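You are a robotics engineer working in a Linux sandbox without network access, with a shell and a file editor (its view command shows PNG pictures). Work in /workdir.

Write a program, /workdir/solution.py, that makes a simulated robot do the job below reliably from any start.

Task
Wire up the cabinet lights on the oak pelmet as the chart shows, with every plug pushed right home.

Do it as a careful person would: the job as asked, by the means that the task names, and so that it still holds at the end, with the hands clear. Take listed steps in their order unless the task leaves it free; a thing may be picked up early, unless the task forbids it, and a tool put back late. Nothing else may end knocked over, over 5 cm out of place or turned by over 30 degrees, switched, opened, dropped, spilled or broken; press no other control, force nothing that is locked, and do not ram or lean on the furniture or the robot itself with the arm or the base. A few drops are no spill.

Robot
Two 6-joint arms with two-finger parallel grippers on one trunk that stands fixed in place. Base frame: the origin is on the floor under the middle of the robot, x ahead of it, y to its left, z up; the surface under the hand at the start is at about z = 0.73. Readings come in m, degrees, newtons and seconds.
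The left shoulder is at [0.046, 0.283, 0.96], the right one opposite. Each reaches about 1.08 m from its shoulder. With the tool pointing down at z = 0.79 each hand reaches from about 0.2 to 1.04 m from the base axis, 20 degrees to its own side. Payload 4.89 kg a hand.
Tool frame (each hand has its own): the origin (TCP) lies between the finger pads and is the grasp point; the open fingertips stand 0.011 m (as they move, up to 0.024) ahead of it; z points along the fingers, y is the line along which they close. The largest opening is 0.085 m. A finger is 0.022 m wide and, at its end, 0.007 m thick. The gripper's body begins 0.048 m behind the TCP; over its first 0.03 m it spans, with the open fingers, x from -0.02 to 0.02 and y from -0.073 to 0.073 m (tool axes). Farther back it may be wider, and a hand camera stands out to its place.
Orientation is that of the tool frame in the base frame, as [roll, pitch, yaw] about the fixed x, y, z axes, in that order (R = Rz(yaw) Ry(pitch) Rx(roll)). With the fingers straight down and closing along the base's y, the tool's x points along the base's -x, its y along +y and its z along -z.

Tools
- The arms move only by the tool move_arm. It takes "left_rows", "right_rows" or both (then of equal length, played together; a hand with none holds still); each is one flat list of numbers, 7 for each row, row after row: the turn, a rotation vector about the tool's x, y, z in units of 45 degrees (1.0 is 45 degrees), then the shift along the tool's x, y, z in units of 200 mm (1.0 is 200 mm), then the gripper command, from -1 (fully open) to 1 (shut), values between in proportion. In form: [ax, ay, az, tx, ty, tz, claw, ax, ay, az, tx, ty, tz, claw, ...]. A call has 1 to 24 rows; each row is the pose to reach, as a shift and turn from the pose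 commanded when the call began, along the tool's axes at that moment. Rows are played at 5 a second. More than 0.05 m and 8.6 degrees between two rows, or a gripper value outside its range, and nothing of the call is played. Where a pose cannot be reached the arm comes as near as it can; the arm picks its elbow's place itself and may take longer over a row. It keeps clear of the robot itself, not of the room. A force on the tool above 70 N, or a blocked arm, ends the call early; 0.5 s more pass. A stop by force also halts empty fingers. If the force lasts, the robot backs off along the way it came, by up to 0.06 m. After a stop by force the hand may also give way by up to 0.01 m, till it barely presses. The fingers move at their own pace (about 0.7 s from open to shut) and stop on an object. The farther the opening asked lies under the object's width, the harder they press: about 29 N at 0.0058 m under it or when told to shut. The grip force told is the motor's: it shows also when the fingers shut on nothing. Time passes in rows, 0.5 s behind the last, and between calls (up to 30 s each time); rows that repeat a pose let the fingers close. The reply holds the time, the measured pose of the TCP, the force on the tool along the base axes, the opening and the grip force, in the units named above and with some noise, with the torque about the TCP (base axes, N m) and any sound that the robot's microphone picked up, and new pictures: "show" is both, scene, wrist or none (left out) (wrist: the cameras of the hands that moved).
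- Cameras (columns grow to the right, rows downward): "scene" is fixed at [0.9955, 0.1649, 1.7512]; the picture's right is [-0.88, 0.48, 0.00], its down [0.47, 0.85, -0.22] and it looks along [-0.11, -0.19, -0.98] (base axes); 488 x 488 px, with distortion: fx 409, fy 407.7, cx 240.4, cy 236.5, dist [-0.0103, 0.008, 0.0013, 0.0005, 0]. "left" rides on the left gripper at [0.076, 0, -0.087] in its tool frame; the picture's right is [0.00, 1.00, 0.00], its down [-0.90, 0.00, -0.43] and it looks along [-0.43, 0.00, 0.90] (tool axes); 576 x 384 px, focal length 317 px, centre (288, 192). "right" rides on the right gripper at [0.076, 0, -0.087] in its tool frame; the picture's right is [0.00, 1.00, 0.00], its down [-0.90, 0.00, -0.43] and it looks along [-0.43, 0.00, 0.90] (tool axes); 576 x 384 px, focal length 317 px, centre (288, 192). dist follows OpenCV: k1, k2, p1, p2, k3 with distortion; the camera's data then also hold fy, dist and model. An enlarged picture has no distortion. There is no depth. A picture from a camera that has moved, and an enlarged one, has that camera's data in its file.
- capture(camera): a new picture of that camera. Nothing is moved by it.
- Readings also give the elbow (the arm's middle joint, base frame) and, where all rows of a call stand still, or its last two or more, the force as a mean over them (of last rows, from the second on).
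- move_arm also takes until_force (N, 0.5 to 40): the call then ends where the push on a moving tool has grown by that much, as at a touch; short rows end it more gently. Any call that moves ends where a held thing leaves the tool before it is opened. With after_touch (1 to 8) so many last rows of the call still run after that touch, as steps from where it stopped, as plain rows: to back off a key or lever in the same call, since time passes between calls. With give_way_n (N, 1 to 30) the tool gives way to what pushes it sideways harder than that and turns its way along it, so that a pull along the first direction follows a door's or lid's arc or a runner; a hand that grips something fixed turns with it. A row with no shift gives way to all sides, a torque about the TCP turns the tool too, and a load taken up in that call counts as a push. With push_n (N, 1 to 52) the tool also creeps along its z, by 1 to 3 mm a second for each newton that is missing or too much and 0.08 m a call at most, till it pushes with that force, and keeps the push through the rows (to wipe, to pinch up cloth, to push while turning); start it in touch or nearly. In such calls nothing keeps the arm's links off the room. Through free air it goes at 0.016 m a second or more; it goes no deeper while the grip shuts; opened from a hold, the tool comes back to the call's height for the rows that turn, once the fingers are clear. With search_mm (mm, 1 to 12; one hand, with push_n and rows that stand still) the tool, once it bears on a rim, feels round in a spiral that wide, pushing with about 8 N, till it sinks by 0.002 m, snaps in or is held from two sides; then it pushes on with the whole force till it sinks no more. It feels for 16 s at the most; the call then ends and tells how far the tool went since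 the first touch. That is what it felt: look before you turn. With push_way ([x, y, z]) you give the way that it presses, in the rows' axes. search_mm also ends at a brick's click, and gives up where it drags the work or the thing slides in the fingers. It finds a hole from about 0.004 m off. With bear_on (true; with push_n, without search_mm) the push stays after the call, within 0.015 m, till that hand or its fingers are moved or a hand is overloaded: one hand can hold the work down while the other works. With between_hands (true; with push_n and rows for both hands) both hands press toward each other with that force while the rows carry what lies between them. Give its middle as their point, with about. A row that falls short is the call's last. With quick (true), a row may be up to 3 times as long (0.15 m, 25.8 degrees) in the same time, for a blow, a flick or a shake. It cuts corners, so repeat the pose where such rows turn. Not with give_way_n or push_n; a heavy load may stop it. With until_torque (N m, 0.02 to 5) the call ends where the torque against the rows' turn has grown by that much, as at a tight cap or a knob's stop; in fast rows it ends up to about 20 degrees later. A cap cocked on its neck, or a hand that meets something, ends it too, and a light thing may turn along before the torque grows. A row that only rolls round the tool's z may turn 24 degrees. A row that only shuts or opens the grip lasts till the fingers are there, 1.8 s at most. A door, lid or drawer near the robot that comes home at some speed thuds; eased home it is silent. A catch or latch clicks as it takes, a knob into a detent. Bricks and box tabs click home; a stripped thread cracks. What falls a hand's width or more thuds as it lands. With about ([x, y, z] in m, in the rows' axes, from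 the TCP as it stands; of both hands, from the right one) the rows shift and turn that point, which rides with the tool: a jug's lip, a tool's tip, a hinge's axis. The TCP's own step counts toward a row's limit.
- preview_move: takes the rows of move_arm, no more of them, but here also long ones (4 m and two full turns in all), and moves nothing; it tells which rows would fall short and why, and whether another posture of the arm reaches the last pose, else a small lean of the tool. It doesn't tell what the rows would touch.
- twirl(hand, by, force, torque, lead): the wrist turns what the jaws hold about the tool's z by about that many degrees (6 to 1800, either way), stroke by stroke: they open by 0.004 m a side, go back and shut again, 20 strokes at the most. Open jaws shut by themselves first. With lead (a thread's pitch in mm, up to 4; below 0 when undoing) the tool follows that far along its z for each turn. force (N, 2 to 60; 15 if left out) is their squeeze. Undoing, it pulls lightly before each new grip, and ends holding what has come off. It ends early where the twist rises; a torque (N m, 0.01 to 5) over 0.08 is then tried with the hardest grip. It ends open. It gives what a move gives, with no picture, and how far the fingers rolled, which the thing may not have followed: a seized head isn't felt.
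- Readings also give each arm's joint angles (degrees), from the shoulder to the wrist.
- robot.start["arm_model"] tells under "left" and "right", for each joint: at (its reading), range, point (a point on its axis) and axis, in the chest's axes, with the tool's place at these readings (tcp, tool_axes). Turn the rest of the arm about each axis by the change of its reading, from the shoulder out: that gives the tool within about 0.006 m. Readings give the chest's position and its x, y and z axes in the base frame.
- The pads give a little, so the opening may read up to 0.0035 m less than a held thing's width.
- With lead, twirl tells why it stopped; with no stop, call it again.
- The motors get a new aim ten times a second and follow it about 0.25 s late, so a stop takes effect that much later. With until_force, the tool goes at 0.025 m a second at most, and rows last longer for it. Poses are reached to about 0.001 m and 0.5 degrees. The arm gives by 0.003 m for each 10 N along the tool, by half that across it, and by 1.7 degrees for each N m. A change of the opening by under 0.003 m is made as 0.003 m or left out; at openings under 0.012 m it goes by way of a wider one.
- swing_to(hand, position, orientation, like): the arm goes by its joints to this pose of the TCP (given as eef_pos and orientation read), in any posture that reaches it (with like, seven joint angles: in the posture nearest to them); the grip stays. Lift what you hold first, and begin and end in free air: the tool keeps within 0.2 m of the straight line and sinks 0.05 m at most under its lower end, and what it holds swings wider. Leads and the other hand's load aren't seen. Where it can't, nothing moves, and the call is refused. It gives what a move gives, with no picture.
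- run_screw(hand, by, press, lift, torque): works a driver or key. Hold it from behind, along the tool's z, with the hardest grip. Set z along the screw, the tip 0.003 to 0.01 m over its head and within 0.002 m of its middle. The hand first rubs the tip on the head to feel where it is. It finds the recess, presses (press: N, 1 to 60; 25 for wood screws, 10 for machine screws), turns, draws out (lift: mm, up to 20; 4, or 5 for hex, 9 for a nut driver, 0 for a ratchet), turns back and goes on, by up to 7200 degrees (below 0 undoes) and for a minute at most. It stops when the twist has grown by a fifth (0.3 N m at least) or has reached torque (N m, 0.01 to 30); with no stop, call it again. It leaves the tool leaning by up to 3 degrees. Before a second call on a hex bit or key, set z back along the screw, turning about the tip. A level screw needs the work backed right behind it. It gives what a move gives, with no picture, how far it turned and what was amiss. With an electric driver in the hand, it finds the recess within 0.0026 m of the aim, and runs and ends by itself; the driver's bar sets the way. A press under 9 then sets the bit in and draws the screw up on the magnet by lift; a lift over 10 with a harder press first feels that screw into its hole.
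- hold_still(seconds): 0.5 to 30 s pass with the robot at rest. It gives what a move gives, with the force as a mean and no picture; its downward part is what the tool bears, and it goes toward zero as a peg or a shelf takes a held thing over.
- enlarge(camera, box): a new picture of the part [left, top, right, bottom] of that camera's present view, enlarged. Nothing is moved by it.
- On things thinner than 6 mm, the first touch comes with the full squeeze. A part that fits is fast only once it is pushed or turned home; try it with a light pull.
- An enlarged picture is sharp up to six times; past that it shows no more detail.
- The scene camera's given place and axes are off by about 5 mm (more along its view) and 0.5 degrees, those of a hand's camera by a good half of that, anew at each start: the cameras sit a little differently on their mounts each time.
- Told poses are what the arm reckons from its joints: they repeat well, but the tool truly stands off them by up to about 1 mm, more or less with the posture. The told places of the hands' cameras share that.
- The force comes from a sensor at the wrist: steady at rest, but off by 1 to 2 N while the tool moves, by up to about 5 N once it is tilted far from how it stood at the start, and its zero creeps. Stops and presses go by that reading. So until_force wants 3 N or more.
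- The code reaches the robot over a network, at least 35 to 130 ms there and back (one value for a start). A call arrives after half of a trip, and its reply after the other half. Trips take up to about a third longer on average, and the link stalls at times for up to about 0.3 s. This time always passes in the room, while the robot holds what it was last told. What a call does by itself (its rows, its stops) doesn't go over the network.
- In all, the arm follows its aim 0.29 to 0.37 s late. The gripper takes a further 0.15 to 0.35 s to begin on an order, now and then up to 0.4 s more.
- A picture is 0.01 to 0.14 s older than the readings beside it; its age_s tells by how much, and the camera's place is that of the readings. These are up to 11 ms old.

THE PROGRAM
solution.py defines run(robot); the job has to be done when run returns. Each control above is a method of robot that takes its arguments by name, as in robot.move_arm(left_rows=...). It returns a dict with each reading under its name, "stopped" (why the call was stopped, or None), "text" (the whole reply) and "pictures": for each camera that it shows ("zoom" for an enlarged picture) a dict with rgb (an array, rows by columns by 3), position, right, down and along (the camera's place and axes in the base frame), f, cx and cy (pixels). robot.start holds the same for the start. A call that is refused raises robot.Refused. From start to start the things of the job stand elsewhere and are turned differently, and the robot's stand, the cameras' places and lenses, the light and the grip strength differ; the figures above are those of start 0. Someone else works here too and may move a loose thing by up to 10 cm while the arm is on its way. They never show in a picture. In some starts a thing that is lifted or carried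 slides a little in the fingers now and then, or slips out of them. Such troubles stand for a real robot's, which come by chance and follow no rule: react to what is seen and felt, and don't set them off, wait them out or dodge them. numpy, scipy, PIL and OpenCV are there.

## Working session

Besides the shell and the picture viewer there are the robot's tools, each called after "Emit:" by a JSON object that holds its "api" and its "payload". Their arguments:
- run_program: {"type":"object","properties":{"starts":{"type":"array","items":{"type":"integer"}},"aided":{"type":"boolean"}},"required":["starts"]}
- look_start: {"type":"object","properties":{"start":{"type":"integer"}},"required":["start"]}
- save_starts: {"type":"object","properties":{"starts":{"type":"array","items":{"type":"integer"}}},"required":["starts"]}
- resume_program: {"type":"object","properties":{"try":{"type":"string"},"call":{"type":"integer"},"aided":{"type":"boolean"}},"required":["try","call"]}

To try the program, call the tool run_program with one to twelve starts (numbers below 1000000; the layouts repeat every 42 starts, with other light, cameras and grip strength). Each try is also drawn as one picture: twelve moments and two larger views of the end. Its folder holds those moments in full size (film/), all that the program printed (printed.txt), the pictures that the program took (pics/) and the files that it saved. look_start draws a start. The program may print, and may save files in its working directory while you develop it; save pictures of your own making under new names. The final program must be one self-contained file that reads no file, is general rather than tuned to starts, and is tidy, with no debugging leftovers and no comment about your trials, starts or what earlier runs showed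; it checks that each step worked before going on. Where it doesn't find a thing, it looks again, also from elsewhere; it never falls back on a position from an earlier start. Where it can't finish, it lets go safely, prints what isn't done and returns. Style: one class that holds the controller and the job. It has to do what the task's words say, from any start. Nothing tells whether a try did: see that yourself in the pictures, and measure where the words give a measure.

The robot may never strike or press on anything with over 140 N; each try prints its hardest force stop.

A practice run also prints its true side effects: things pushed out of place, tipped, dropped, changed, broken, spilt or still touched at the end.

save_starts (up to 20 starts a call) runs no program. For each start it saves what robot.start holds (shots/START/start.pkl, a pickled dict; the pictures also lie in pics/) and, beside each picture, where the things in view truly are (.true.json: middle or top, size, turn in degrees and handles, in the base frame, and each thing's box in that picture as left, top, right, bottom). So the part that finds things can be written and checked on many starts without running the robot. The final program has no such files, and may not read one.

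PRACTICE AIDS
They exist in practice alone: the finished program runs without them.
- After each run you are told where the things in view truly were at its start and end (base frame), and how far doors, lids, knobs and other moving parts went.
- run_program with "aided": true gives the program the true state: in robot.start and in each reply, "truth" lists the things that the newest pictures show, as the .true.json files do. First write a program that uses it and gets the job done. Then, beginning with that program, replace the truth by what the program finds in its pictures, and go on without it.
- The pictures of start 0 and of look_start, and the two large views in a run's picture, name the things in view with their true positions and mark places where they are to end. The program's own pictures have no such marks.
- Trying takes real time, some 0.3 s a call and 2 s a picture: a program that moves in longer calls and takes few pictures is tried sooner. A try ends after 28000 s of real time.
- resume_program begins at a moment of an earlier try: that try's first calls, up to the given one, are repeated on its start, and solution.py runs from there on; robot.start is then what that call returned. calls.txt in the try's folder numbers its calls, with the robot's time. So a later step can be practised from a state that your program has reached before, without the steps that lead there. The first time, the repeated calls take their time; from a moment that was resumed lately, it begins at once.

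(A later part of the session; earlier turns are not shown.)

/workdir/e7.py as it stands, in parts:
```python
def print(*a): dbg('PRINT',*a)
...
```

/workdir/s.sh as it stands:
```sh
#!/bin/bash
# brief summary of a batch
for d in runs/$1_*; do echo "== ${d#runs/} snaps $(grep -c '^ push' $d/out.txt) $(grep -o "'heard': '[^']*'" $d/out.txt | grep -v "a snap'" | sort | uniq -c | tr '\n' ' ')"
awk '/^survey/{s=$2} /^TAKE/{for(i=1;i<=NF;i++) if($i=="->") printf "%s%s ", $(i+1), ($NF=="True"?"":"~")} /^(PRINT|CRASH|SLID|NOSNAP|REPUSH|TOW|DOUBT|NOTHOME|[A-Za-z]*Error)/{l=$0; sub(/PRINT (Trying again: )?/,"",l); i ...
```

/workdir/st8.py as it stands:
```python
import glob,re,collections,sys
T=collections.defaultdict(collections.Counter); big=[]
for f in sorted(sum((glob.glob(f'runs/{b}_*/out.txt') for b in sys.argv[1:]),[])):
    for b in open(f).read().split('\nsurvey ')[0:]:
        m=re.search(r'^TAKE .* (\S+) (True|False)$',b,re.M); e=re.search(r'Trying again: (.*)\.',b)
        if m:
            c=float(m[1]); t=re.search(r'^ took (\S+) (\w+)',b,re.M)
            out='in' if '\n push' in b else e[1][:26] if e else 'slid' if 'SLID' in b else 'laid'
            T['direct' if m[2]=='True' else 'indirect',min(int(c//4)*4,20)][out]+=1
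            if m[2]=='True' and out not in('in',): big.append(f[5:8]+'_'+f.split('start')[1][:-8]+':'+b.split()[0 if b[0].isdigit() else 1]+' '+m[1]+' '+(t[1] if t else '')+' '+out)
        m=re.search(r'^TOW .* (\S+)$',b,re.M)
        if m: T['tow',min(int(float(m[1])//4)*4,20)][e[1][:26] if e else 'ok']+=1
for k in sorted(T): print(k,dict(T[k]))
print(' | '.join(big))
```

Emit:
{"api": "run_program", "payload": {"starts": [304,308,309,310,294,295,297,299,301,302,311,325]}}

```text
start 304: the program ran to its end; ended at 804 s after 417 calls; force stops 0; side effects: none; picture: runs/027_start304/film.png
truly, at the start (base frame, m): red supply lead middle [0.775, -0.287, 0.733]; red supply plug middle [0.747, -0.196, 0.736], turned 129.0 degrees; red supply plug middle [0.711, -0.218, 0.736], turned -60.0 degrees; red supply lead middle [0.698, -0.154, 0.733]; red supply plug middle [0.735, -0.064, 0.736], turned -132.0 degrees; red supply plug middle [0.693, -0.066, 0.736], turned 63.0 degrees; white lamp lead middle [0.836, -0.098, 0.732]; white lamp plug middle [0.782, 0.025, 0.736], turned 131.0 degrees; white lamp plug middle [0.747, 0.002, 0.736], turned 121.0 degrees; white lamp lead middle [0.672, 0.332, 0.732]; white lamp plug middle [0.693, 0.199, 0.736], turned 96.0 degrees; white lamp plug middle [0.651, 0.199, 0.736], turned 92.0 degrees; white lamp lead middle [0.636, 0.08, 0.732]; white lamp plug middle [0.645, -0.055, 0.736], turned 91.0 degrees; white lamp plug middle [0.604, -0.051, 0.736], turned 86.0 degrees; wiring chart middle [0.325, 0.015, 0.863], turned 87.0 degrees
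truly, at the end (base frame, m): red supply lead middle [0.67, -0.23, 0.746]; red supply plug middle [0.578, -0.198, 0.76], turned 45.0 degrees; red supply plug middle [0.578, -0.26, 0.76], turned -30.0 degrees; red supply lead middle [0.665, -0.146, 0.746]; red supply plug middle [0.578, -0.098, 0.76], turned -35.0 degrees; red supply plug middle [0.578, -0.152, 0.76], turned -41.0 degrees; white lamp lead middle [0.694, 0.063, 0.744]; white lamp plug middle [0.576, 0.182, 0.76], turned 117.0 degrees; white lamp plug middle [0.576, -0.054, 0.76], turned 52.0 degrees; white lamp lead middle [0.688, 0.127, 0.742]; white lamp plug middle [0.576, -0.01, 0.76], turned -82.0 degrees; white lamp plug middle [0.576, 0.261, 0.76], turned 170.0 degrees; white lamp lead middle [0.661, 0.12, 0.742]; white lamp plug middle [0.576, 0.034, 0.76], turned -89.0 degrees; white lamp plug middle [0.576, 0.103, 0.76], turned -90.0 degrees; wiring chart middle [0.325, 0.015, 0.863], turned 87.0 degrees

start 308: the program ran to its end; ended at 855 s after 446 calls; force stops 0; side effects: none; picture: runs/027_start308/film.png
truly, at the start (base frame, m): red supply lead middle [0.876, -0.267, 0.733]; red supply plug middle [0.894, -0.173, 0.736], turned 99.0 degrees; red supply plug middle [0.852, -0.175, 0.736], turned 78.0 degrees; red supply lead middle [0.721, -0.187, 0.733]; red supply plug middle [0.72, -0.091, 0.736], turned 111.0 degrees; red supply plug middle [0.679, -0.101, 0.736], turned 90.0 degrees; white lamp lead middle [0.779, -0.029, 0.732]; white lamp plug middle [0.796, 0.104, 0.736], turned 100.0 degrees; white lamp plug middle [0.754, 0.103, 0.736], turned 90.0 degrees; white lamp lead middle [0.835, 0.339, 0.732]; white lamp plug middle [0.788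, 0.213, 0.736], turned 67.0 degrees; white lamp plug middle [0.751, 0.233, 0.736], turned 62.0 degrees; white lamp lead middle [0.718, 0.171, 0.732]; white lamp plug middle [0.739, 0.036, 0.736], turned 69.0 degrees; white lamp plug middle [0.698, 0.042, 0.736], turned 82.0 degrees; wiring chart middle [0.374, -0.004, 0.863], turned 91.0 degrees
truly, at the end (base frame, m): red supply lead middle [0.72, -0.127, 0.746]; red supply plug middle [0.628, -0.098, 0.76], turned -33.0 degrees; red supply plug middle [0.628, -0.152, 0.76], turned -51.0 degrees; red supply lead middle [0.72, -0.229, 0.746]; red supply plug middle [0.628, -0.198, 0.76], turned -25.0 degrees; red supply plug middle [0.628, -0.26, 0.76], turned -63.0 degrees; white lamp lead middle [0.757, 0.062, 0.741]; white lamp plug middle [0.626, 0.103, 0.76], turned 83.0 degrees; white lamp plug middle [0.627, 0.034, 0.76], turned -60.0 degrees; white lamp lead middle [0.739, 0.126, 0.744]; white lamp plug middle [0.626, -0.01, 0.76], turned -145.0 degrees; white lamp plug middle [0.626, 0.261, 0.76], turned -160.0 degrees; white lamp lead middle [0.745, 0.071, 0.744]; white lamp plug middle [0.626, -0.054, 0.76], turned 124.0 degrees; white lamp plug middle [0.626, 0.182, 0.76], turned 149.0 degrees; wiring chart middle [0.374, -0.004, 0.863], turned 91.0 degrees

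start 309: the program ran to its end; ended at 896 s after 479 calls; force stops 0; side effects: none; picture: runs/027_start309/film.png
truly, at the start (base frame, m): red supply lead middle [0.76, -0.296, 0.733]; red supply plug middle [0.771, -0.201, 0.736], turned -71.0 degrees; red supply plug middle [0.73, -0.205, 0.736], turned 90.0 degrees; red supply lead middle [0.62, -0.294, 0.733]; red supply plug middle [0.64, -0.201, 0.736], turned 98.0 degrees; red supply plug middle [0.598, -0.201, 0.736], turned 78.0 degrees; white lamp lead middle [0.719, -0.126, 0.732]; white lamp plug middle [0.653, -0.051, 0.736], turned -5.0 degrees; white lamp plug middle [0.614, -0.066, 0.736], turned 153.0 degrees; white lamp lead middle [0.804, 0.224, 0.732]; white lamp plug middle [0.822, 0.09, 0.736], turned 95.0 degrees; white lamp plug middle [0.78, 0.091, 0.736], turned 90.0 degrees; white lamp lead middle [0.631, 0.192, 0.732]; white lamp plug middle [0.668, 0.063, 0.736], turned 103.0 degrees; white lamp plug middle [0.627, 0.057, 0.736], turned 99.0 degrees; oak oil bottle middle [0.737, -0.573, 0.783], turned 90.0 degrees
truly, at the end (base frame, m): red supply lead middle [0.67, -0.23, 0.746]; red supply plug middle [0.578, -0.198, 0.76], turned -3.0 degrees; red supply plug middle [0.578, -0.26, 0.76], turned -46.0 degrees; red supply lead middle [0.67, -0.127, 0.746]; red supply plug middle [0.578, -0.098, 0.76], turned 65.0 degrees; red supply plug middle [0.578, -0.152, 0.76], turned 173.0 degrees; white lamp lead middle [0.666, 0.07, 0.745]; white lamp plug middle [0.576, -0.054, 0.76], turned -10.0 degrees; white lamp plug middle [0.576, 0.182, 0.76], turned 58.0 degrees; white lamp lead middle [0.707, 0.078, 0.742]; white lamp plug middle [0.576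, 0.034, 0.76], turned -123.0 degrees; white lamp plug middle [0.576, 0.103, 0.76], turned 175.0 degrees; white lamp lead middle [0.688, 0.128, 0.742]; white lamp plug middle [0.576, -0.01, 0.76], turned -147.0 degrees; white lamp plug middle [0.576, 0.261, 0.76], turned -141.0 degrees; wiring chart middle [0.335, -0.02, 0.863], turned 91.0 degrees

start 310: the program ran to its end; ended at 907 s after 472 calls; force stops 0; side effects: none; picture: runs/027_start310/film.png
truly, at the start (base frame, m): red supply lead middle [0.774, -0.232, 0.733]; red supply plug middle [0.844, -0.168, 0.736], turned 63.0 degrees; red supply plug middle [0.81, -0.144, 0.736], turned 42.0 degrees; red supply lead middle [0.665, -0.215, 0.735]; red supply plug middle [0.69, -0.122, 0.736], turned 98.0 degrees; red supply plug middle [0.65, -0.122, 0.736], turned 87.0 degrees; white lamp lead middle [0.685, -0.146, 0.732]; white lamp plug middle [0.757, -0.032, 0.736], turned 138.0 degrees; white lamp plug middle [0.718, -0.015, 0.736], turned 3.0 degrees; white lamp lead middle [0.853, 0.237, 0.732]; white lamp plug middle [0.802, 0.112, 0.736], turned 65.0 degrees; white lamp plug middle [0.766, 0.134, 0.736], turned 61.0 degrees; white lamp lead middle [0.615, 0.135, 0.732]; white lamp plug middle [0.668, 0.011, 0.736], turned 110.0 degrees; white lamp plug middle [0.627, 0.001, 0.736], turned 105.0 degrees; wiring chart middle [0.318, -0.038, 0.863], turned 91.0 degrees
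truly, at the end (base frame, m): red supply lead middle [0.67, -0.23, 0.746]; red supply plug middle [0.578, -0.198, 0.76], turned 116.0 degrees; red supply plug middle [0.578, -0.26, 0.76], turned 47.0 degrees; red supply lead middle [0.67, -0.126, 0.746]; red supply plug middle [0.578, -0.098, 0.76], turned 68.0 degrees; red supply plug middle [0.578, -0.152, 0.76], turned 20.0 degrees; white lamp lead middle [0.694, 0.055, 0.741]; white lamp plug middle [0.576, 0.182, 0.76], turned 27.0 degrees; white lamp plug middle [0.576, -0.054, 0.76], turned 26.0 degrees; white lamp lead middle [0.707, 0.078, 0.743]; white lamp plug middle [0.576, 0.034, 0.76], turned -109.0 degrees; white lamp plug middle [0.576, 0.103, 0.76], turned 162.0 degrees; white lamp lead middle [0.624, 0.151, 0.747]; white lamp plug middle [0.576, -0.01, 0.76], turned -104.0 degrees; white lamp plug middle [0.576, 0.261, 0.76], turned -86.0 degrees; wiring chart middle [0.318, -0.038, 0.863], turned 91.0 degrees

start 294: the program ran to its end; ended at 869 s after 452 calls; force stops 0; side effects: none; picture: runs/027_start294/film.png
truly, at the start (base frame, m): red supply lead middle [0.905, -0.305, 0.733]; red supply plug middle [0.879, -0.213, 0.736], turned 126.0 degrees; red supply plug middle [0.842, -0.233, 0.736], turned 105.0 degrees; red supply lead middle [0.699, -0.248, 0.733]; red supply plug middle [0.753, -0.174, 0.736], turned 74.0 degrees; red supply plug middle [0.718, -0.152, 0.736], turned -77.0 degrees; white lamp lead middle [0.837, -0.136, 0.732]; white lamp plug middle [0.904, -0.019, 0.736], turned 68.0 degrees; white lamp plug middle [0.865, -0.006, 0.736], turned 72.0 degrees; white lamp lead middle [0.838, 0.239, 0.734]; white lamp plug middle [0.906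, 0.122, 0.736], turned 149.0 degrees; white lamp plug middle [0.868, 0.11, 0.736], turned -68.0 degrees; white lamp lead middle [0.785, 0.114, 0.734]; white lamp plug middle [0.769, -0.019, 0.736], turned -28.0 degrees; white lamp plug middle [0.728, -0.009, 0.736], turned 2.0 degrees; wiring chart middle [0.42, 0.072, 0.863], turned 90.0 degrees
truly, at the end (base frame, m): red supply lead middle [0.77, -0.23, 0.746]; red supply plug middle [0.678, -0.198, 0.76], turned -81.0 degrees; red supply plug middle [0.678, -0.26, 0.76], turned -4.0 degrees; red supply lead middle [0.764, -0.125, 0.746]; red supply plug middle [0.678, -0.152, 0.76], turned -67.0 degrees; red supply plug middle [0.678, -0.098, 0.76], turned -34.0 degrees; white lamp lead middle [0.805, 0.051, 0.743]; white lamp plug middle [0.677, 0.103, 0.759], turned -4.0 degrees; white lamp plug middle [0.676, 0.034, 0.76], turned -25.0 degrees; white lamp lead middle [0.789, 0.087, 0.744]; white lamp plug middle [0.676, -0.054, 0.76], turned -162.0 degrees; white lamp plug middle [0.676, 0.182, 0.76], turned -102.0 degrees; white lamp lead middle [0.751, 0.151, 0.745]; white lamp plug middle [0.676, -0.01, 0.76], turned -107.0 degrees; white lamp plug middle [0.676, 0.261, 0.76], turned 131.0 degrees; wiring chart middle [0.42, 0.072, 0.863], turned 90.0 degrees

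start 295: the program ran to its end; ended at 798 s after 428 calls; force stops 0; side effects: none; picture: runs/027_start295/film.png
truly, at the start (base frame, m): red supply lead middle [0.581, -0.534, 0.733]; red supply plug middle [0.632, -0.453, 0.736], turned 78.0 degrees; red supply plug middle [0.593, -0.439, 0.736], turned 58.0 degrees; red supply lead middle [0.647, -0.266, 0.733]; red supply plug middle [0.68, -0.176, 0.736], turned 90.0 degrees; red supply plug middle [0.638, -0.171, 0.736], turned 69.0 degrees; white lamp lead middle [0.779, -0.202, 0.732]; white lamp plug middle [0.809, -0.071, 0.736], turned 95.0 degrees; white lamp plug middle [0.767, -0.068, 0.736], turned 85.0 degrees; white lamp lead middle [0.737, 0.21, 0.732]; white lamp plug middle [0.802, 0.091, 0.736], turned 144.0 degrees; white lamp plug middle [0.763, 0.079, 0.736], turned 117.0 degrees; white lamp lead middle [0.676, 0.145, 0.733]; white lamp plug middle [0.676, 0.012, 0.736], turned 25.0 degrees; white lamp plug middle [0.634, 0.015, 0.736], turned -2.0 degrees; wiring chart middle [0.32, -0.137, 0.863], turned 88.0 degrees
truly, at the end (base frame, m): red supply lead middle [0.67, -0.329, 0.746]; red supply plug middle [0.578, -0.298, 0.76], turned 36.0 degrees; red supply plug middle [0.578, -0.36, 0.76], turned -80.0 degrees; red supply lead middle [0.67, -0.226, 0.746]; red supply plug middle [0.578, -0.198, 0.76], turned 10.0 degrees; red supply plug middle [0.578, -0.252, 0.76], turned 43.0 degrees; white lamp lead middle [0.707, -0.042, 0.744]; white lamp plug middle [0.576, 0.003, 0.76], turned -63.0 degrees; white lamp plug middle [0.576, -0.066, 0.76], turned -50.0 degrees; white lamp lead middle [0.688, 0.029, 0.742]; white lamp plug middle [0.576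, -0.11, 0.76], turned -112.0 degrees; white lamp plug middle [0.576, 0.161, 0.76], turned -93.0 degrees; white lamp lead middle [0.694, -0.035, 0.742]; white lamp plug middle [0.576, -0.154, 0.76], turned 102.0 degrees; white lamp plug middle [0.576, 0.082, 0.76], turned -163.0 degrees; wiring chart middle [0.32, -0.137, 0.863], turned 88.0 degrees

start 297: the program ran to its end; ended at 879 s after 472 calls; force stops 0; side effects: none; picture: runs/027_start297/film.png
truly, at the start (base frame, m): red supply lead middle [0.624, -0.463, 0.733]; red supply plug middle [0.674, -0.382, 0.736], turned 81.0 degrees; red supply plug middle [0.635, -0.368, 0.736], turned -104.0 degrees; red supply lead middle [0.629, -0.286, 0.733]; red supply plug middle [0.634, -0.19, 0.736], turned 110.0 degrees; red supply plug middle [0.593, -0.197, 0.736], turned 84.0 degrees; white lamp lead middle [0.73, -0.095, 0.732]; white lamp plug middle [0.808, 0.015, 0.736], turned 73.0 degrees; white lamp plug middle [0.77, 0.034, 0.736], turned 63.0 degrees; white lamp lead middle [0.813, 0.236, 0.732]; white lamp plug middle [0.759, 0.113, 0.736], turned 63.0 degrees; white lamp plug middle [0.724, 0.136, 0.736], turned 59.0 degrees; white lamp lead middle [0.67, 0.132, 0.732]; white lamp plug middle [0.697, 0.0, 0.736], turned 99.0 degrees; white lamp plug middle [0.655, -0.002, 0.736], turned 94.0 degrees; wiring chart middle [0.318, -0.035, 0.863], turned 89.0 degrees
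truly, at the end (base frame, m): red supply lead middle [0.67, -0.28, 0.746]; red supply plug middle [0.578, -0.248, 0.76], turned 79.0 degrees; red supply plug middle [0.578, -0.31, 0.76], turned 64.0 degrees; red supply lead middle [0.67, -0.175, 0.746]; red supply plug middle [0.578, -0.148, 0.76], turned -43.0 degrees; red supply plug middle [0.578, -0.202, 0.76], turned 0.0 degrees; white lamp lead middle [0.695, -0.003, 0.743]; white lamp plug middle [0.576, -0.016, 0.76], turned 6.0 degrees; white lamp plug middle [0.576, 0.053, 0.76], turned 69.0 degrees; white lamp lead middle [0.688, 0.076, 0.742]; white lamp plug middle [0.576, -0.06, 0.76], turned 34.0 degrees; white lamp plug middle [0.576, 0.211, 0.76], turned -162.0 degrees; white lamp lead middle [0.695, 0.019, 0.742]; white lamp plug middle [0.576, -0.104, 0.76], turned -172.0 degrees; white lamp plug middle [0.576, 0.132, 0.76], turned 171.0 degrees; wiring chart middle [0.318, -0.035, 0.863], turned 89.0 degrees

start 299: the program ran to its end; ended at 775 s after 424 calls; force stops 0; side effects: none; picture: runs/027_start299/film.png
truly, at the start (base frame, m): red supply lead middle [0.783, -0.156, 0.733]; red supply plug middle [0.831, -0.074, 0.736], turned 80.0 degrees; red supply plug middle [0.791, -0.061, 0.736], turned 60.0 degrees; red supply lead middle [0.605, -0.165, 0.733]; red supply plug middle [0.645, -0.079, 0.736], turned 86.0 degrees; red supply plug middle [0.604, -0.07, 0.736], turned 65.0 degrees; white lamp lead middle [0.707, -0.059, 0.732]; white lamp plug middle [0.798, 0.041, 0.736], turned 66.0 degrees; white lamp plug middle [0.762, 0.064, 0.736], turned 56.0 degrees; white lamp lead middle [0.719, 0.341, 0.732]; white lamp plug middle [0.807,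 0.239, 0.736], turned 128.0 degrees; white lamp plug middle [0.771, 0.217, 0.736], turned 123.0 degrees; white lamp lead middle [0.669, 0.202, 0.732]; white lamp plug middle [0.677, 0.068, 0.736], turned 91.0 degrees; white lamp plug middle [0.635, 0.072, 0.736], turned 86.0 degrees; oak oil bottle middle [0.737, -0.473, 0.783], turned 90.0 degrees
truly, at the end (base frame, m): red supply lead middle [0.67, -0.13, 0.745]; red supply plug middle [0.579, -0.098, 0.759], turned -4.0 degrees; red supply plug middle [0.578, -0.16, 0.76], turned 10.0 degrees; red supply lead middle [0.654, -0.047, 0.747]; red supply plug middle [0.578, -0.052, 0.76], turned 164.0 degrees; red supply plug middle [0.578, 0.002, 0.76], turned -86.0 degrees; white lamp lead middle [0.694, 0.162, 0.743]; white lamp plug middle [0.576, 0.282, 0.76], turned 74.0 degrees; white lamp plug middle [0.576, 0.046, 0.76], turned -1.0 degrees; white lamp lead middle [0.706, 0.182, 0.741]; white lamp plug middle [0.576, 0.134, 0.76], turned 176.0 degrees; white lamp plug middle [0.576, 0.203, 0.76], turned -128.0 degrees; white lamp lead middle [0.67, 0.258, 0.741]; white lamp plug middle [0.576, 0.09, 0.76], turned -166.0 degrees; white lamp plug middle [0.576, 0.361, 0.76], turned -100.0 degrees; wiring chart middle [0.322, 0.167, 0.863], turned 90.0 degrees

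start 301: the program ran to its end; ended at 929 s after 462 calls; force stops 0; side effects: none; picture: runs/027_start301/film.png
truly, at the start (base frame, m): red supply lead middle [0.672, -0.355, 0.733]; red supply plug middle [0.743, -0.291, 0.736], turned 62.0 degrees; red supply plug middle [0.709, -0.267, 0.736], turned 41.0 degrees; red supply lead middle [0.738, -0.148, 0.733]; red supply plug middle [0.789, -0.068, 0.736], turned 78.0 degrees; red supply plug middle [0.749, -0.054, 0.736], turned 58.0 degrees; white lamp lead middle [0.921, -0.096, 0.732]; white lamp plug middle [0.903, 0.037, 0.736], turned 115.0 degrees; white lamp plug middle [0.863, 0.025, 0.736], turned 106.0 degrees; white lamp lead middle [0.808, 0.419, 0.733]; white lamp plug middle [0.849, 0.291, 0.736], turned -175.0 degrees; white lamp plug middle [0.812, 0.285, 0.736], turned 95.0 degrees; white lamp lead middle [0.768, 0.299, 0.732]; white lamp plug middle [0.769, 0.165, 0.736], turned -177.0 degrees; white lamp plug middle [0.728, 0.17, 0.736], turned 81.0 degrees; oak oil bottle middle [0.837, -0.523, 0.783], turned 90.0 degrees
truly, at the end (base frame, m): red supply lead middle [0.768, -0.188, 0.751]; red supply plug middle [0.679, -0.148, 0.761], turned 90.0 degrees; red supply plug middle [0.678, -0.21, 0.76], turned -22.0 degrees; red supply lead middle [0.769, -0.079, 0.745]; red supply plug middle [0.678, -0.048, 0.76], turned -50.0 degrees; red supply plug middle [0.678, -0.102, 0.76], turned -16.0 degrees; white lamp lead middle [0.802, 0.102, 0.745]; white lamp plug middle [0.676, 0.153, 0.76], turned -22.0 degrees; white lamp plug middle [0.676, 0.084, 0.76], turned -11.0 degrees; white lamp lead middle [0.788, 0.176, 0.743]; white lamp plug middle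 [0.676, 0.04, 0.76], turned -164.0 degrees; white lamp plug middle [0.676, 0.311, 0.76], turned -159.0 degrees; white lamp lead middle [0.795, 0.116, 0.742]; white lamp plug middle [0.676, -0.004, 0.76], turned -139.0 degrees; white lamp plug middle [0.676, 0.232, 0.76], turned 99.0 degrees; wiring chart middle [0.426, 0.025, 0.863], turned 93.0 degrees

start 302: the program ran to its end; ended at 839 s after 428 calls; force stops 0; side effects: none; picture: runs/027_start302/film.png
truly, at the start (base frame, m): red supply lead middle [0.848, -0.283, 0.733]; red supply plug middle [0.853, -0.188, 0.736], turned 108.0 degrees; red supply plug middle [0.812, -0.195, 0.736], turned 87.0 degrees; red supply lead middle [0.607, -0.242, 0.733]; red supply plug middle [0.667, -0.167, 0.736], turned 72.0 degrees; red supply plug middle [0.629, -0.149, 0.736], turned 51.0 degrees; white lamp lead middle [0.753, -0.117, 0.732]; white lamp plug middle [0.78, 0.015, 0.736], turned 96.0 degrees; white lamp plug middle [0.738, 0.017, 0.736], turned 86.0 degrees; white lamp lead middle [0.797, 0.219, 0.732]; white lamp plug middle [0.828, 0.088, 0.736], turned 101.0 degrees; white lamp plug middle [0.786, 0.085, 0.736], turned 96.0 degrees; white lamp lead middle [0.679, 0.16, 0.732]; white lamp plug middle [0.675, 0.025, 0.736], turned 86.0 degrees; white lamp plug middle [0.634, 0.033, 0.736], turned 81.0 degrees; wiring chart middle [0.324, -0.043, 0.863], turned 90.0 degrees
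truly, at the end (base frame, m): red supply lead middle [0.67, -0.126, 0.746]; red supply plug middle [0.578, -0.098, 0.76], turned -57.0 degrees; red supply plug middle [0.578, -0.152, 0.76], turned 35.0 degrees; red supply lead middle [0.67, -0.229, 0.746]; red supply plug middle [0.578, -0.198, 0.76], turned 46.0 degrees; red supply plug middle [0.578, -0.26, 0.76], turned -8.0 degrees; white lamp lead middle [0.694, 0.063, 0.743]; white lamp plug middle [0.576, 0.182, 0.76], turned -6.0 degrees; white lamp plug middle [0.576, -0.054, 0.76], turned -32.0 degrees; white lamp lead middle [0.707, 0.08, 0.744]; white lamp plug middle [0.576, 0.034, 0.76], turned -180.0 degrees; white lamp plug middle [0.576, 0.103, 0.76], turned -147.0 degrees; white lamp lead middle [0.688, 0.132, 0.741]; white lamp plug middle [0.576, -0.01, 0.76], turned -160.0 degrees; white lamp plug middle [0.576, 0.261, 0.76], turned 177.0 degrees; wiring chart middle [0.324, -0.043, 0.863], turned 90.0 degrees

start 311: the program ran to its end; ended at 836 s after 448 calls; force stops 0; side effects: none; picture: runs/027_start311/film.png
truly, at the start (base frame, m): red supply lead middle [0.513, 0.378, 0.733]; red supply plug middle [0.551, 0.291, 0.736], turned -46.0 degrees; red supply plug middle [0.585, 0.316, 0.736], turned -67.0 degrees; red supply lead middle [0.704, 0.212, 0.733]; red supply plug middle [0.659, 0.132, 0.736], turned -103.0 degrees; red supply plug middle [0.697, 0.114, 0.736], turned 111.0 degrees; white lamp lead middle [0.469, 0.115, 0.732]; white lamp plug middle [0.5, -0.016, 0.736], turned -59.0 degrees; white lamp plug middle [0.539, 0.0, 0.736], turned -69.0 degrees; white lamp lead middle [0.542, -0.329, 0.732]; white lamp plug middle [0.55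, -0.195, 0.736], turned -97.0 degrees; white lamp plug middle [0.591, -0.204, 0.736], turned -101.0 degrees; white lamp lead middle [0.63, -0.092, 0.732]; white lamp plug middle [0.643, 0.042, 0.736], turned -99.0 degrees; white lamp plug middle [0.684, 0.032, 0.736], turned -103.0 degrees
truly, at the end (base frame, m): red supply lead middle [0.631, 0.13, 0.746]; red supply plug middle [0.722, 0.098, 0.76], turned 168.0 degrees; red supply plug middle [0.722, 0.152, 0.76], turned 179.0 degrees; red supply lead middle [0.647, 0.253, 0.746]; red supply plug middle [0.722, 0.198, 0.76], turned 145.0 degrees; red supply plug middle [0.722, 0.26, 0.76], turned 175.0 degrees; white lamp lead middle [0.593, -0.059, 0.741]; white lamp plug middle [0.724, -0.103, 0.76], turned 178.0 degrees; white lamp plug middle [0.724, -0.034, 0.76], turned 173.0 degrees; white lamp lead middle [0.612, -0.135, 0.743]; white lamp plug middle [0.724, 0.01, 0.76], turned 19.0 degrees; white lamp plug middle [0.724, -0.261, 0.76], turned -25.0 degrees; white lamp lead middle [0.62, -0.098, 0.741]; white lamp plug middle [0.724, 0.054, 0.76], turned 18.0 degrees; white lamp plug middle [0.724, -0.182, 0.76], turned -84.0 degrees

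start 325: the program ran to its end; ended at 761 s after 411 calls; force stops 0; side effects: none; picture: runs/027_start325/film.png
truly, at the start (base frame, m): red supply lead middle [0.624, 0.357, 0.733]; red supply plug middle [0.56, 0.287, 0.736], turned -112.0 degrees; red supply plug middle [0.596, 0.266, 0.736], turned -169.0 degrees; red supply lead middle [0.63, 0.22, 0.733]; red supply plug middle [0.632, 0.123, 0.736], turned 52.0 degrees; red supply plug middle [0.67, 0.139, 0.736], turned -86.0 degrees; white lamp lead middle [0.474, 0.082, 0.732]; white lamp plug middle [0.506, -0.049, 0.736], turned -59.0 degrees; white lamp plug middle [0.544, -0.033, 0.736], turned -69.0 degrees; white lamp lead middle [0.581, -0.294, 0.732]; white lamp plug middle [0.507, -0.182, 0.736], turned -60.0 degrees; white lamp plug middle [0.545, -0.164, 0.736], turned -64.0 degrees; white lamp lead middle [0.652, -0.091, 0.732]; white lamp plug middle [0.657, 0.044, 0.736], turned -95.0 degrees; white lamp plug middle [0.699, 0.035, 0.736], turned -100.0 degrees; oak oil bottle middle [0.563, 0.573, 0.783], turned -90.0 degrees
truly, at the end (base frame, m): red supply lead middle [0.631, 0.236, 0.744]; red supply plug middle [0.721, 0.198, 0.759], turned -178.0 degrees; red supply plug middle [0.721, 0.26, 0.759], turned 177.0 degrees; red supply lead middle [0.633, 0.141, 0.745]; red supply plug middle [0.722, 0.098, 0.76], turned 178.0 degrees; red supply plug middle [0.722, 0.152, 0.76], turned 175.0 degrees; white lamp lead middle [0.593, -0.058, 0.743]; white lamp plug middle [0.724, -0.103, 0.76], turned 179.0 degrees; white lamp plug middle [0.724, -0.034, 0.76], turned 160.0 degrees; white lamp lead middle [0.612, -0.126, 0.743]; white lamp plug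 middle [0.724, 0.01, 0.76], turned -46.0 degrees; white lamp plug middle [0.724, -0.261, 0.76], turned -32.0 degrees; white lamp lead middle [0.608, -0.079, 0.741]; white lamp plug middle [0.724, 0.054, 0.76], turned -51.0 degrees; white lamp plug middle [0.724, -0.182, 0.76], turned -75.0 degrees
```

```bash
cd /workdir && ./s.sh 027; python st8.py 027; grep -h "^ inspect" runs/027_start{299,301,325,294,308}/out.txt | awk '{print}' | sort -t'[' -k2 -n | head -8
```

```text
== 027_start294 snaps 10      10 'heard': 'snap' 
9 5 3 2 8 4 6 [7:TOW 3.1] 7 0 1 [10:OK] 
== 027_start295 snaps 10      10 'heard': 'snap' 
2 3 8 4 [4:TOW 1.1] 9 5 6 7 1 0 [10:OK] 
== 027_start297 snaps 10      10 'heard': 'snap' 
8 4 [2:TOW 3.5] 9 5 [4:something is in the fingers' way.] [5:TOW 3.9] 5 6 7 3 2 0 1 [12:OK] 
== 027_start299 snaps 10      10 'heard': 'snap' 
9 5 7 6 4 8 3 [7:TOW 3.2] 2 0 1 [10:OK] 
== 027_start301 snaps 10      10 'heard': 'snap' 
2 3 0 [3:TOW 3.3] 1 4 8 9 5 6 [10:TOW 4.1] 7 [11:OK] 
== 027_start302 snaps 10      10 'heard': 'snap' 
9 5 0 1 4 8 2 3 7 6 [9:OK] 
== 027_start304 snaps 10      10 'heard': 'snap' 
7 6 9 5 2 3 0 1 4 8 [9:OK] 
== 027_start308 snaps 10      10 'heard': 'snap' 
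0 1 8 [3:TOW 4.6] 4 6 7 9 5 2 3 [10:OK] 
== 027_start309 snaps 10      10 'heard': 'snap' 
9 5 7 6 [3:SLID None 36] 6 [4:NOSNAP [-5.6  0.4  1. ] [0.  1.1 0.2] False [-1.] [4:NOTHOME 6 [-4.2  0.8 -0.4] [0.5 2.5 0.4] 49] 8 4 3 2 0 1 [10:OK] 
== 027_start310 snaps 10      10 'heard': 'snap' 
9 [1:TOW 1.0] 5 4 8 2 3 [6:SLID None 60] 3 7 6 0 1 [11:OK] 
== 027_start311 snaps 10      10 'heard': 'snap' 
8 4 6 7 [4:TOW 1.1] 9 5 1 0 2 [10:TOW 3.9] 3 [11:OK] 
== 027_start325 snaps 10      10 'heard': 'snap' 
8 4 2 3 0 1 9 5 6 7 [9:OK] 
('direct', 0) {'in': 103, 'slid': 1}
('direct', 4) {'in': 12, 'slid': 1}
('direct', 8) {'in': 5, 'something is in the finger': 1}
('tow', 0) {'ok': 9}
('tow', 4) {'ok': 2}
027_297:4 9.1  something is in the finger | 027_309:3 1.3 1.0 slid | 027_310:6 6.8 5.8 slid
 inspect 6 [-1.7 -0.2  0.5] [-0.1 -4.5 -0.5] 49
 inspect 6 [-1.6 -0.3  1.2] [-0.4 -0.3 -0. ] 123
 inspect 7 [-1.2  0.2  0.6] [ 0.3 -4.6  0. ] 130
 inspect 0 [-1.1 -0.1 -0.4] [ 0.7 -0.9  0.1] 106
 inspect 0 [-1.1 -0.5 -0.2] [-0.2 -0.1 -0. ] 93
 inspect 1 [-1.1 -0.1 -0.9] [-0.9 -4.6 -0.1] 103
 inspect 1 [-1.1 -0.1 -1. ] [-0.1 -3.6  0.1] 109
 inspect 7 [-1.1 -0.1  0.4] [ 0.1 -4.3  0. ] 83
```

```bash
cd /workdir && ls runs/027_start325 | head -20; for s in 325 299 301 294 308; do echo == $s; grep -E "^(TAKE| took| held| push| inspect|NOSNAP|NOTHOME|REPUSH)|push_n|snap" runs/027_start$s/out.txt | cut -c1-200 | awk '/^TAKE/{if(flag)print buf; buf="";flag=0} {buf=buf"\n"$0} /^ inspect/{split($0,a,"["); if(a[2]+0<-0.85 && n<10) flag=1; n++} END{if(flag) print buf}'; done
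```

```text
calls.txt
film
film.png
log.pkl
out.txt
pics
printed.txt
solution.py
== 325
== 299

TAKE white [-18. 196.] -> 4 left 2.2 True
 took 2.0 True [ 5.8 -0.  19. ] [180.   -0.1   0. ] 0.0123 
 held [ 6.1 -0.  19.5] [180.    0.6   0. ] 49
   # 229 377.3 left {'push_n': 16, 'search_mm': 4} stopped in row 3 (left hand): it sank and bears again, or is held from two  [0.5896, 0.046, 0.7784] [180.0, 2.0, -179.6] [1.1, 0.1, -0.7] 0.0123 {'th
   # 230 382.1 left {'until_force': 32}  [0.5837, 0.0463, 0.7797] [-179.7, 1.5, -180.0] [22.3, -1.6, -4.4] 0.0123 {'heard': 'snap'}
 push [-6.1  0.3 -1.3] [-0.   1.4  0.4] False [0.2 0.1 0.3] [ 0.1 -1.1  0.1] True
 inspect 4 [-0.9  0.4 -0.3] [ 0.  -2.3  0. ] 52

TAKE red [-143.  226.] -> 0 right 1.8 True
 took 1.7 True [ 5.5 -0.  19.1] [180.   -0.3   0. ] 0.0123 
 held [ 4.6  0.  19.3] [180.   -0.1   0. ] 90
   # 365 670.5 right {'push_n': 16, 'search_mm': 4} stopped in row 3 (right hand): it sank and bears again, or is held from two [0.5835, -0.1598, 0.7793] [180.0, 0.9, -179.7] [-0.7, -0.4, 0.1] 0.0123 
 push [-2.1 -0.2  0.6] [-0.   1.   0.3] True [-1.5 -0.1  0.3] [-0.1 -0.1  0.1] True
 inspect 0 [-1.1 -0.5 -0.2] [-0.2 -0.1 -0. ] 93

TAKE red [-153.  263.] -> 1 right 2.2 True
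 took 2.3 True [ 6.  -0.  19.2] [180.   -0.1   0. ] 0.0123 
 held [ 5.6  0.  19.8] [180.    0.6   0. ] 100
   # 393 729.2 right {'push_n': 16, 'search_mm': 4} stopped in row 3 (right hand): it sank and bears again, or is held from two [0.5837, -0.0981, 0.7787] [-180.0, 1.8, -180.0] [-0.2, -0.1, -0.5] 0.012
 push [-1.5  0.2 -0.7] [ 0.   1.2 -0. ] True [-1.5  0.2 -1. ] [-0.3 -0.1 -0.1] True
 inspect 1 [-1.1 -0.1 -0.9] [-0.9 -4.6 -0.1] 103
 inspect 0 [-1.1 -0.1 -0.4] [ 0.7 -0.9  0.1] 106
 inspect 1 [-1.1 -0.1 -1. ] [-0.1 -3.6  0.1] 109
 inspect 2 [-0.9  0.1  0.1] [ 0.7 -2.   0.3] 112
 inspect 3 [-0.6  0.1 -0.4] [-0.2 -1.7 -0.2] 115
 inspect 4 [1.1 0.2 2.6] [ 0.3 10.9  0.1] 118
 inspect 5 [-0.2  0.  -0.2] [-0.4 -1.8  0.2] 121
 inspect 6 [-0.6  0.3 -0.1] [ 2.  -0.2  0.2] 127
 inspect 7 [-0.   0.3  1.6] [0.6 1.6 0.1] 130
 inspect 8 [0.1 0.4 1.7] [1.2 1.2 0.2] 133
 inspect 9 [-0.1  0.5  0.7] [-0.8 -7.9 -0.1] 136
== 301

TAKE white [ -9. 199.] -> 6 left 3.9 True
 took 3.7 True [ 6.1  0.  20.9] [180.   -0.2   0. ] 0.0123 
 held [ 5.9  0.  20.5] [180.   -0.1   0. ] 89
   # 380 759.4 left {'push_n': 16, 'search_mm': 4} stopped in row 3 (left hand): it sank and bears again, or is held from two  [0.6843, 0.0833, 0.7801] [-179.8, 0.8, 179.8] [1.2, -0.4, -0.1] 0.0123 {'
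 push [-0.4 -0.3 -0.2] [ 0.2  0.9 -0.2] True [-0.4 -0.5 -0.4] [0.2 0.1 0. ] True
 inspect 6 [-0.9 -0.2  0.4] [-0.1 -2.  -0.1] 92
== 294

TAKE white [ 55. 162.] -> 7 left 9.2 True
 took 7.3 True [ 5.6 -0.  20.5] [180. -10.   0.] 0.0132 
 held [ 6.9  0.  21.1] [180.   -9.7   0. ] 80
   # 360 699.4 left {'push_n': 16, 'search_mm': 4} stopped in row 3 (left hand): it sank and bears again, or is held from two  [0.6912, 0.1031, 0.7822] [-179.8, -5.8, 179.9] [2.1, 0.3, -0.2] 0.0125 {'
   # 361 703.5 left {'until_force': 32}  [0.6885, 0.1032, 0.7821] [179.8, -8.8, -180.0] [21.8, -0.7, -2.3] 0.0125 {'heard': 'snap'}
 push [-3.7  0.1  1.5] [ 0.2  3.9 -0.1] False [ 0.3 -0.   1.9] [ 0.4 -0.8 -0. ] True
 inspect 7 [-1.1 -0.1  0.4] [ 0.1 -4.3  0. ] 83
== 308

TAKE white [119. 142.] -> 6 right 1.3 True
 took 1.9 True [ 5.7 -0.  20.6] [180. -10.   0.] 0.0124 
 held [ 5.4 -0.  20.3] [180.   -9.4   0. ] 45
   # 257 457.4 right {'push_n': 16, 'search_mm': 4} stopped in row 3 (right hand): it sank and bears again, or is held from two [0.6452, 0.034, 0.7761] [-180.0, -8.1, 180.0] [2.2, -1.2, 0.1] 0.0124 {'
 held [ 6.1 -0.  20.6] [180.   -9.5   0. ] 46
   # 263 472.1 right {'push_n': 16, 'search_mm': 6} stopped in row 3 (right hand): it sank and bears again, or is held from two [0.6422, 0.0333, 0.7785] [179.7, -6.3, 179.6] [1.8, 0.2, 1.0] 0.0124 {'t
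   # 264 475.3 right {'until_force': 32} stopped in row 13 (right hand): the force on the tool changed by as much as [0.6383, 0.0339, 0.7792] [179.9, -7.9, -180.0] [-9.3, -1.6, 2.9] 0.0124 {'heard': '
 push [-5.9 -0.2 -0.4] [-0.3  3.2 -0.6] False [-1.3 -0.7  0.2] [-0.3  0.3 -0.4] True
 inspect 6 [-1.7 -0.2  0.5] [-0.1 -4.5 -0.5] 49
```

```bash
cd /workdir && awk '/^survey 3 /,/^survey 5 /' runs/027_start309/out.txt | cut -c1-230
```

```text
survey 3 left call 202 t 310.2 [5, 7, 9]
  seen red (-180,207,-85)>1:254 (-185,165,-85)>0:254 (-180,75,-90)>3:254 (-181,33,-90)>2:254
  seen white (114,257,89)>3:224 (-33,90,-70)>2:224 (-48,50,-70)>1:224 S(123,13,0)>0:224
TAKE white [114. 257.] -> 6 left 1.3 True
  fit 31 1 [821.3  94.  736.3] [  0.2   0.  -91.2] 0.95 | tool [ 38.9  -0.5 112.7] [-179.9    0.1 -178.6]
  fit 32 2 [821.6  93.8 735.2] [  3.8   1.3 -90.7] 0.57 | tool [ 6.2 -0.4 46.1] [-176.1   -1.3   -0.6]
  fit 33 2 [821.6  93.8 735.4] [  3.9   2.1 -90.6] 0.57 | tool [ 6.2 -0.4 45.9] [-176.    -2.1   -0.6]
  fit 34 2 [821.5  95.1 742.4] [  3.8  -6.7 -90.5] 0.6 | tool [ 4.9 -0.2 38.9] [-176.1    6.7   -0.7]
 took 1.0 True [-6.5  0.  18.7] [180.    0.1 180. ] 0.0123 
  fit 35 1 [623.5  36.1 786.4] [   0.    -0.2 -178.5] 0.72 | tool [-6.  -0.5 18.6] [-179.8    0.3  178.8]
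 held [-6.  -0.  18.6] [180.    0.3 180. ] 35
   # 217 373.1 left {'push_n': 16, 'search_mm': 4}  [0.6, 0.0352, 0.7793] [-179.5, -0.8, 0.0] [8.0, -1.3, 1.5] 0.0123 {'the left tool went since the first touch': [-0.0001, 0.0, 0.0005]}
  fit 36 1 [626.4  35.9 782.2] [  0.    1.  179.8] 0.45 | tool [-4.  -0.2 21.9] [ 179.9   -0.7 -179.8]
SLID None 36
   # 223 384.5 left {'until_force': 4} stopped in row 17 (left hand): the force on the tool changed by as much as  [0.6464, 0.0582, 0.7626] [-179.8, 0.2, 0.4] [0.0, -0.4, -0.3] 0.0123 {'stopped in row 17 (left hand)': "the force o
LAID [77. 75.]
survey 4 left call 235 t 404.2 [5, 7, 9]
  seen red (-180,206,-85)>1:148 (-184,165,-85)>0:148 (-181,33,-90)>3:148 (-180,75,-90)>2:148
  seen white (77,73,0)>3:216 (-48,51,-70)>2:216 (-32,89,-70)>1:216 S(123,13,0)>0:216
TAKE white [77. 73.] -> 6 left 0.3 True
  fit 38 1 [637.9  57.4 736.3] [ -0.5  -0.  178.9] 0.95 | tool [ 41.5  -1.7 113.2] [179.7   0.2   1.2]
  fit 39 2 [637.6  57.2 737.3] [ -0.    1.9 179.1] 0.98 | tool [ 6.7 -0.1 43.1] [179.8  -2.   -0.5]
  fit 40 2 [637.6  57.2 737.3] [  0.    1.9 179.1] 0.98 | tool [ 6.7 -0.1 43.1] [179.8  -2.   -0.5]
  fit 41 2 [637.6  57.2 737.4] [  0.    1.9 179.1] 0.98 | tool [ 6.7 -0.1 43.1] [179.8  -2.   -0.5]
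  fit 42 2 [637.9  57.3 736.5] [ -0.4   0.  179.1] 0.98 | tool [ 6.4 -0.  43.9] [179.4  -0.1  -0.5]
 took 0.1 True [ 5.7  0.  19.4] [180.   -0.1   0. ] 0.0123 
  fit 43 1 [624.2  34.8 784.1] [  -0.7   -0.1 -179.7] 0.76 | tool [ 5.5 -0.3 19.3] [179.6  -0.1  -0.2]
 held [ 5.5 -0.  19.3] [180.   -0.1   0. ] 43
   # 248 437.1 left {'push_n': 16, 'search_mm': 6} stopped in row 3 (left hand): it sank and bears again, or is held from two  [0.5892, 0.0347, 0.7806] [-180.0, 1.0, -179.7] [0.9, -0.7, -1.3] 0.0123 {'the left tool went since the 
   # 249 440.3 left {'until_force': 32} stopped in row 13 (left hand): the force on the tool changed by as much as  [0.589, 0.0348, 0.7807] [-179.9, 1.3, -179.7] [3.8, 0.0, -3.2] 0.0123 {'stopped in row 13 (left hand)': "the force
NOSNAP [-5.6  0.4  1. ] [0.  1.1 0.2] False [-1.4  0.4  1.2] [ 0.  -0.5  0.1] False
  fit 44 1 [578.2  33.8 762.1] [  6.3   6.2 180. ] 0.68 | tool [30.2 -2.3 94.8] [-173.5  -20.5   -0.2]
  fit 45 1 [582.6  34.4 761.4] [  -0.6    2.2 -179.7] 0.95 | tool [25.8 -1.8 94.4] [179.7 -16.5  -0.5]
  fit 46 1 [582.3  34.4 761.7] [  -0.9   -4.6 -179.7] 0.95 | tool [26.1 -1.7 94.2] [179.4  -9.7  -0.5]
  fit 47 2 [577.9  34.2 759.4] [  1.5   1.6 180. ] 0.44 | tool [ 28.6 -30.2 105. ] [173.  -15.3  -1. ]
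  fit 48 2 [582.6  34.3 759.8] [   0.5    2.5 -179.5] 0.88 | tool [ 24.2 -30.1 103.5] [172.1 -16.3  -1.3]
  fit 49 2 [582.6  34.3 759.8] [   0.5    2.6 -179.5] 0.88 | tool [ 24.2 -30.1 103.5] [172.1 -16.4  -1.3]
NOTHOME 6 [-4.2  0.8 -0.4] [0.5 2.5 0.4] 49
   # 263 471.2 left {'until_force': 32}  [0.5867, 0.0347, 0.7752] [-179.9, 0.4, -180.0] [26.1, -5.6, -4.5] 0.0123 {'heard': 'snap'}
 push [-4.1  0.6 -1.1] [0.1 0.2 0.3] False [ 0.   0.4 -1. ] [-0.1 -0.7  0. ] True
  fit 50 1 [578.6  34.4 759.8] [ -0.1  -1.3 180. ] 0.9 | tool [31.  -0.9 97.7] [180.  -12.5  -0. ]
  fit 51 1 [578.7  34.4 759.9] [ -0.1  -1.1 180. ] 0.95 | tool [30.9 -0.9 97.6] [180.  -12.7  -0. ]
  fit 52 1 [579.6  34.4 760.6] [  -0.2   -8.4 -179.9] 0.52 | tool [30.3 -0.9 96.7] [179.9  -5.4  -0.1]
 inspect 6 [-0.3  0.7 -0.4] [-0.1 -1.1 -0.1] 52
survey 5 right call 280 t 496.9 [5, 6, 7, 9]
```

```bash
cd /workdir && cat > q.py <<'EOF'
import glob,re,numpy as np
np.set_printoptions(suppress=True,precision=2,linewidth=200)
R=[]
for f in sorted(sum((glob.glob(f'runs/{b}_*/out.txt') for b in ('017','020','022','026','027')),[])):
    L=[l for l in open(f) if l.startswith((' push',' inspect','NOTHOME'))]
    for a,b in zip(L,L[1:]):
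        if a.startswith(' push') and b.startswith(' inspect'):
            n=[float(x) for x in re.findall(r'-?\d+\.?\d*',a)]; m=[float(x) for x in re.findall(r'-?\d+\.?\d*',b)]
            R.append(['False' not in a]+n+m)
R=np.array(R)
for s in (1,0):
  for red in (1,0):
    r=R[(R[:,0]==s)&((R[:,13]<4)==red)]
    print('snap in search' if s else 'snap in push','red' if red else 'white',len(r))
    for name,c in (('hand x before',1),('hand z before',3),('hand pitch before',5),('hand x after',7),('hand z after',9),('seen x',14),('seen y',15),('seen z',16),('seen pitch',18)):
        print('   ',name,np.percentile(r[:,c],[0,5,50,95,100]))
EOF
python q.py
```

```text
snap in search red 115
    hand x before [-2.2 -1.7 -0.7  0.2  1.6]
    hand z before [-1.1  -0.63  0.    0.76  1.5 ]
    hand pitch before [0.4 0.5 0.9 1.3 1.5]
    hand x after [-1.5  -1.06 -0.6   0.3   1.7 ]
    hand z after [-1.5 -0.9 -0.3  0.5  1. ]
    seen x [-1.4 -0.9 -0.4  0.4  1.2]
    seen y [-0.8  -0.5  -0.1   0.33  0.7 ]
    seen z [-1.  -0.7 -0.1  0.4  0.7]
    seen pitch [-5.   -4.43 -1.5  -0.07  2.9 ]
snap in search white 179
    hand x before [-2.1  -1.51 -0.6  -0.1   0.7 ]
    hand z before [-1.4  -0.6   0.2   0.91  1.8 ]
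    hand pitch before [0.2 0.4 0.7 1.1 1.7]
    hand x after [-1.5 -0.9 -0.5  0.   0.8]
    hand z after [-1.7  -0.91 -0.1   0.7   1.5 ]
    seen x [-1.6 -1.2 -0.5  0.9  1.5]
    seen y [-0.6 -0.4  0.1  0.4  0.9]
    seen z [-1.7  -0.81  0.3   2.61  3.3 ]
    seen pitch [-11.6   -8.82  -0.8   10.44  12.8 ]
snap in push red 125
    hand x before [-6.   -5.68 -4.9  -2.72 -1.8 ]
    hand z before [-1.8  -0.88  0.1   0.98  1.8 ]
    hand pitch before [-0.1  0.3  0.9  1.4  1.7]
    hand x after [-1.7 -1.  -0.5  0.1  0.8]
    hand z after [-1.5  -0.98 -0.2   0.6   1.4 ]
    seen x [-1.5 -0.9 -0.5 -0.1  0.6]
    seen y [-0.8 -0.3  0.   0.3  0.4]
    seen z [-1.   -0.58 -0.1   0.5   1.1 ]
    seen pitch [-5.7  -4.1  -1.7  -0.12  2.2 ]
snap in push white 177
    hand x before [-9.3  -5.82 -4.8  -2.58 -2.  ]
    hand z before [-2.6  -0.72  0.2   1.24  2.4 ]
    hand pitch before [0.2 0.3 0.8 1.3 3.9]
    hand x after [-1.6  -1.02 -0.4   0.3   4.  ]
    hand z after [-1.3  -0.72  0.    0.94  3.6 ]
    seen x [-1.7  -1.2  -0.5   0.62  1.6 ]
    seen y [-0.7 -0.4  0.   0.5  0.8]
    seen z [-1.8  -0.8   0.4   2.82  4.1 ]
    seen pitch [-9.6  -8.52 -2.2  10.62 12.8 ]
```

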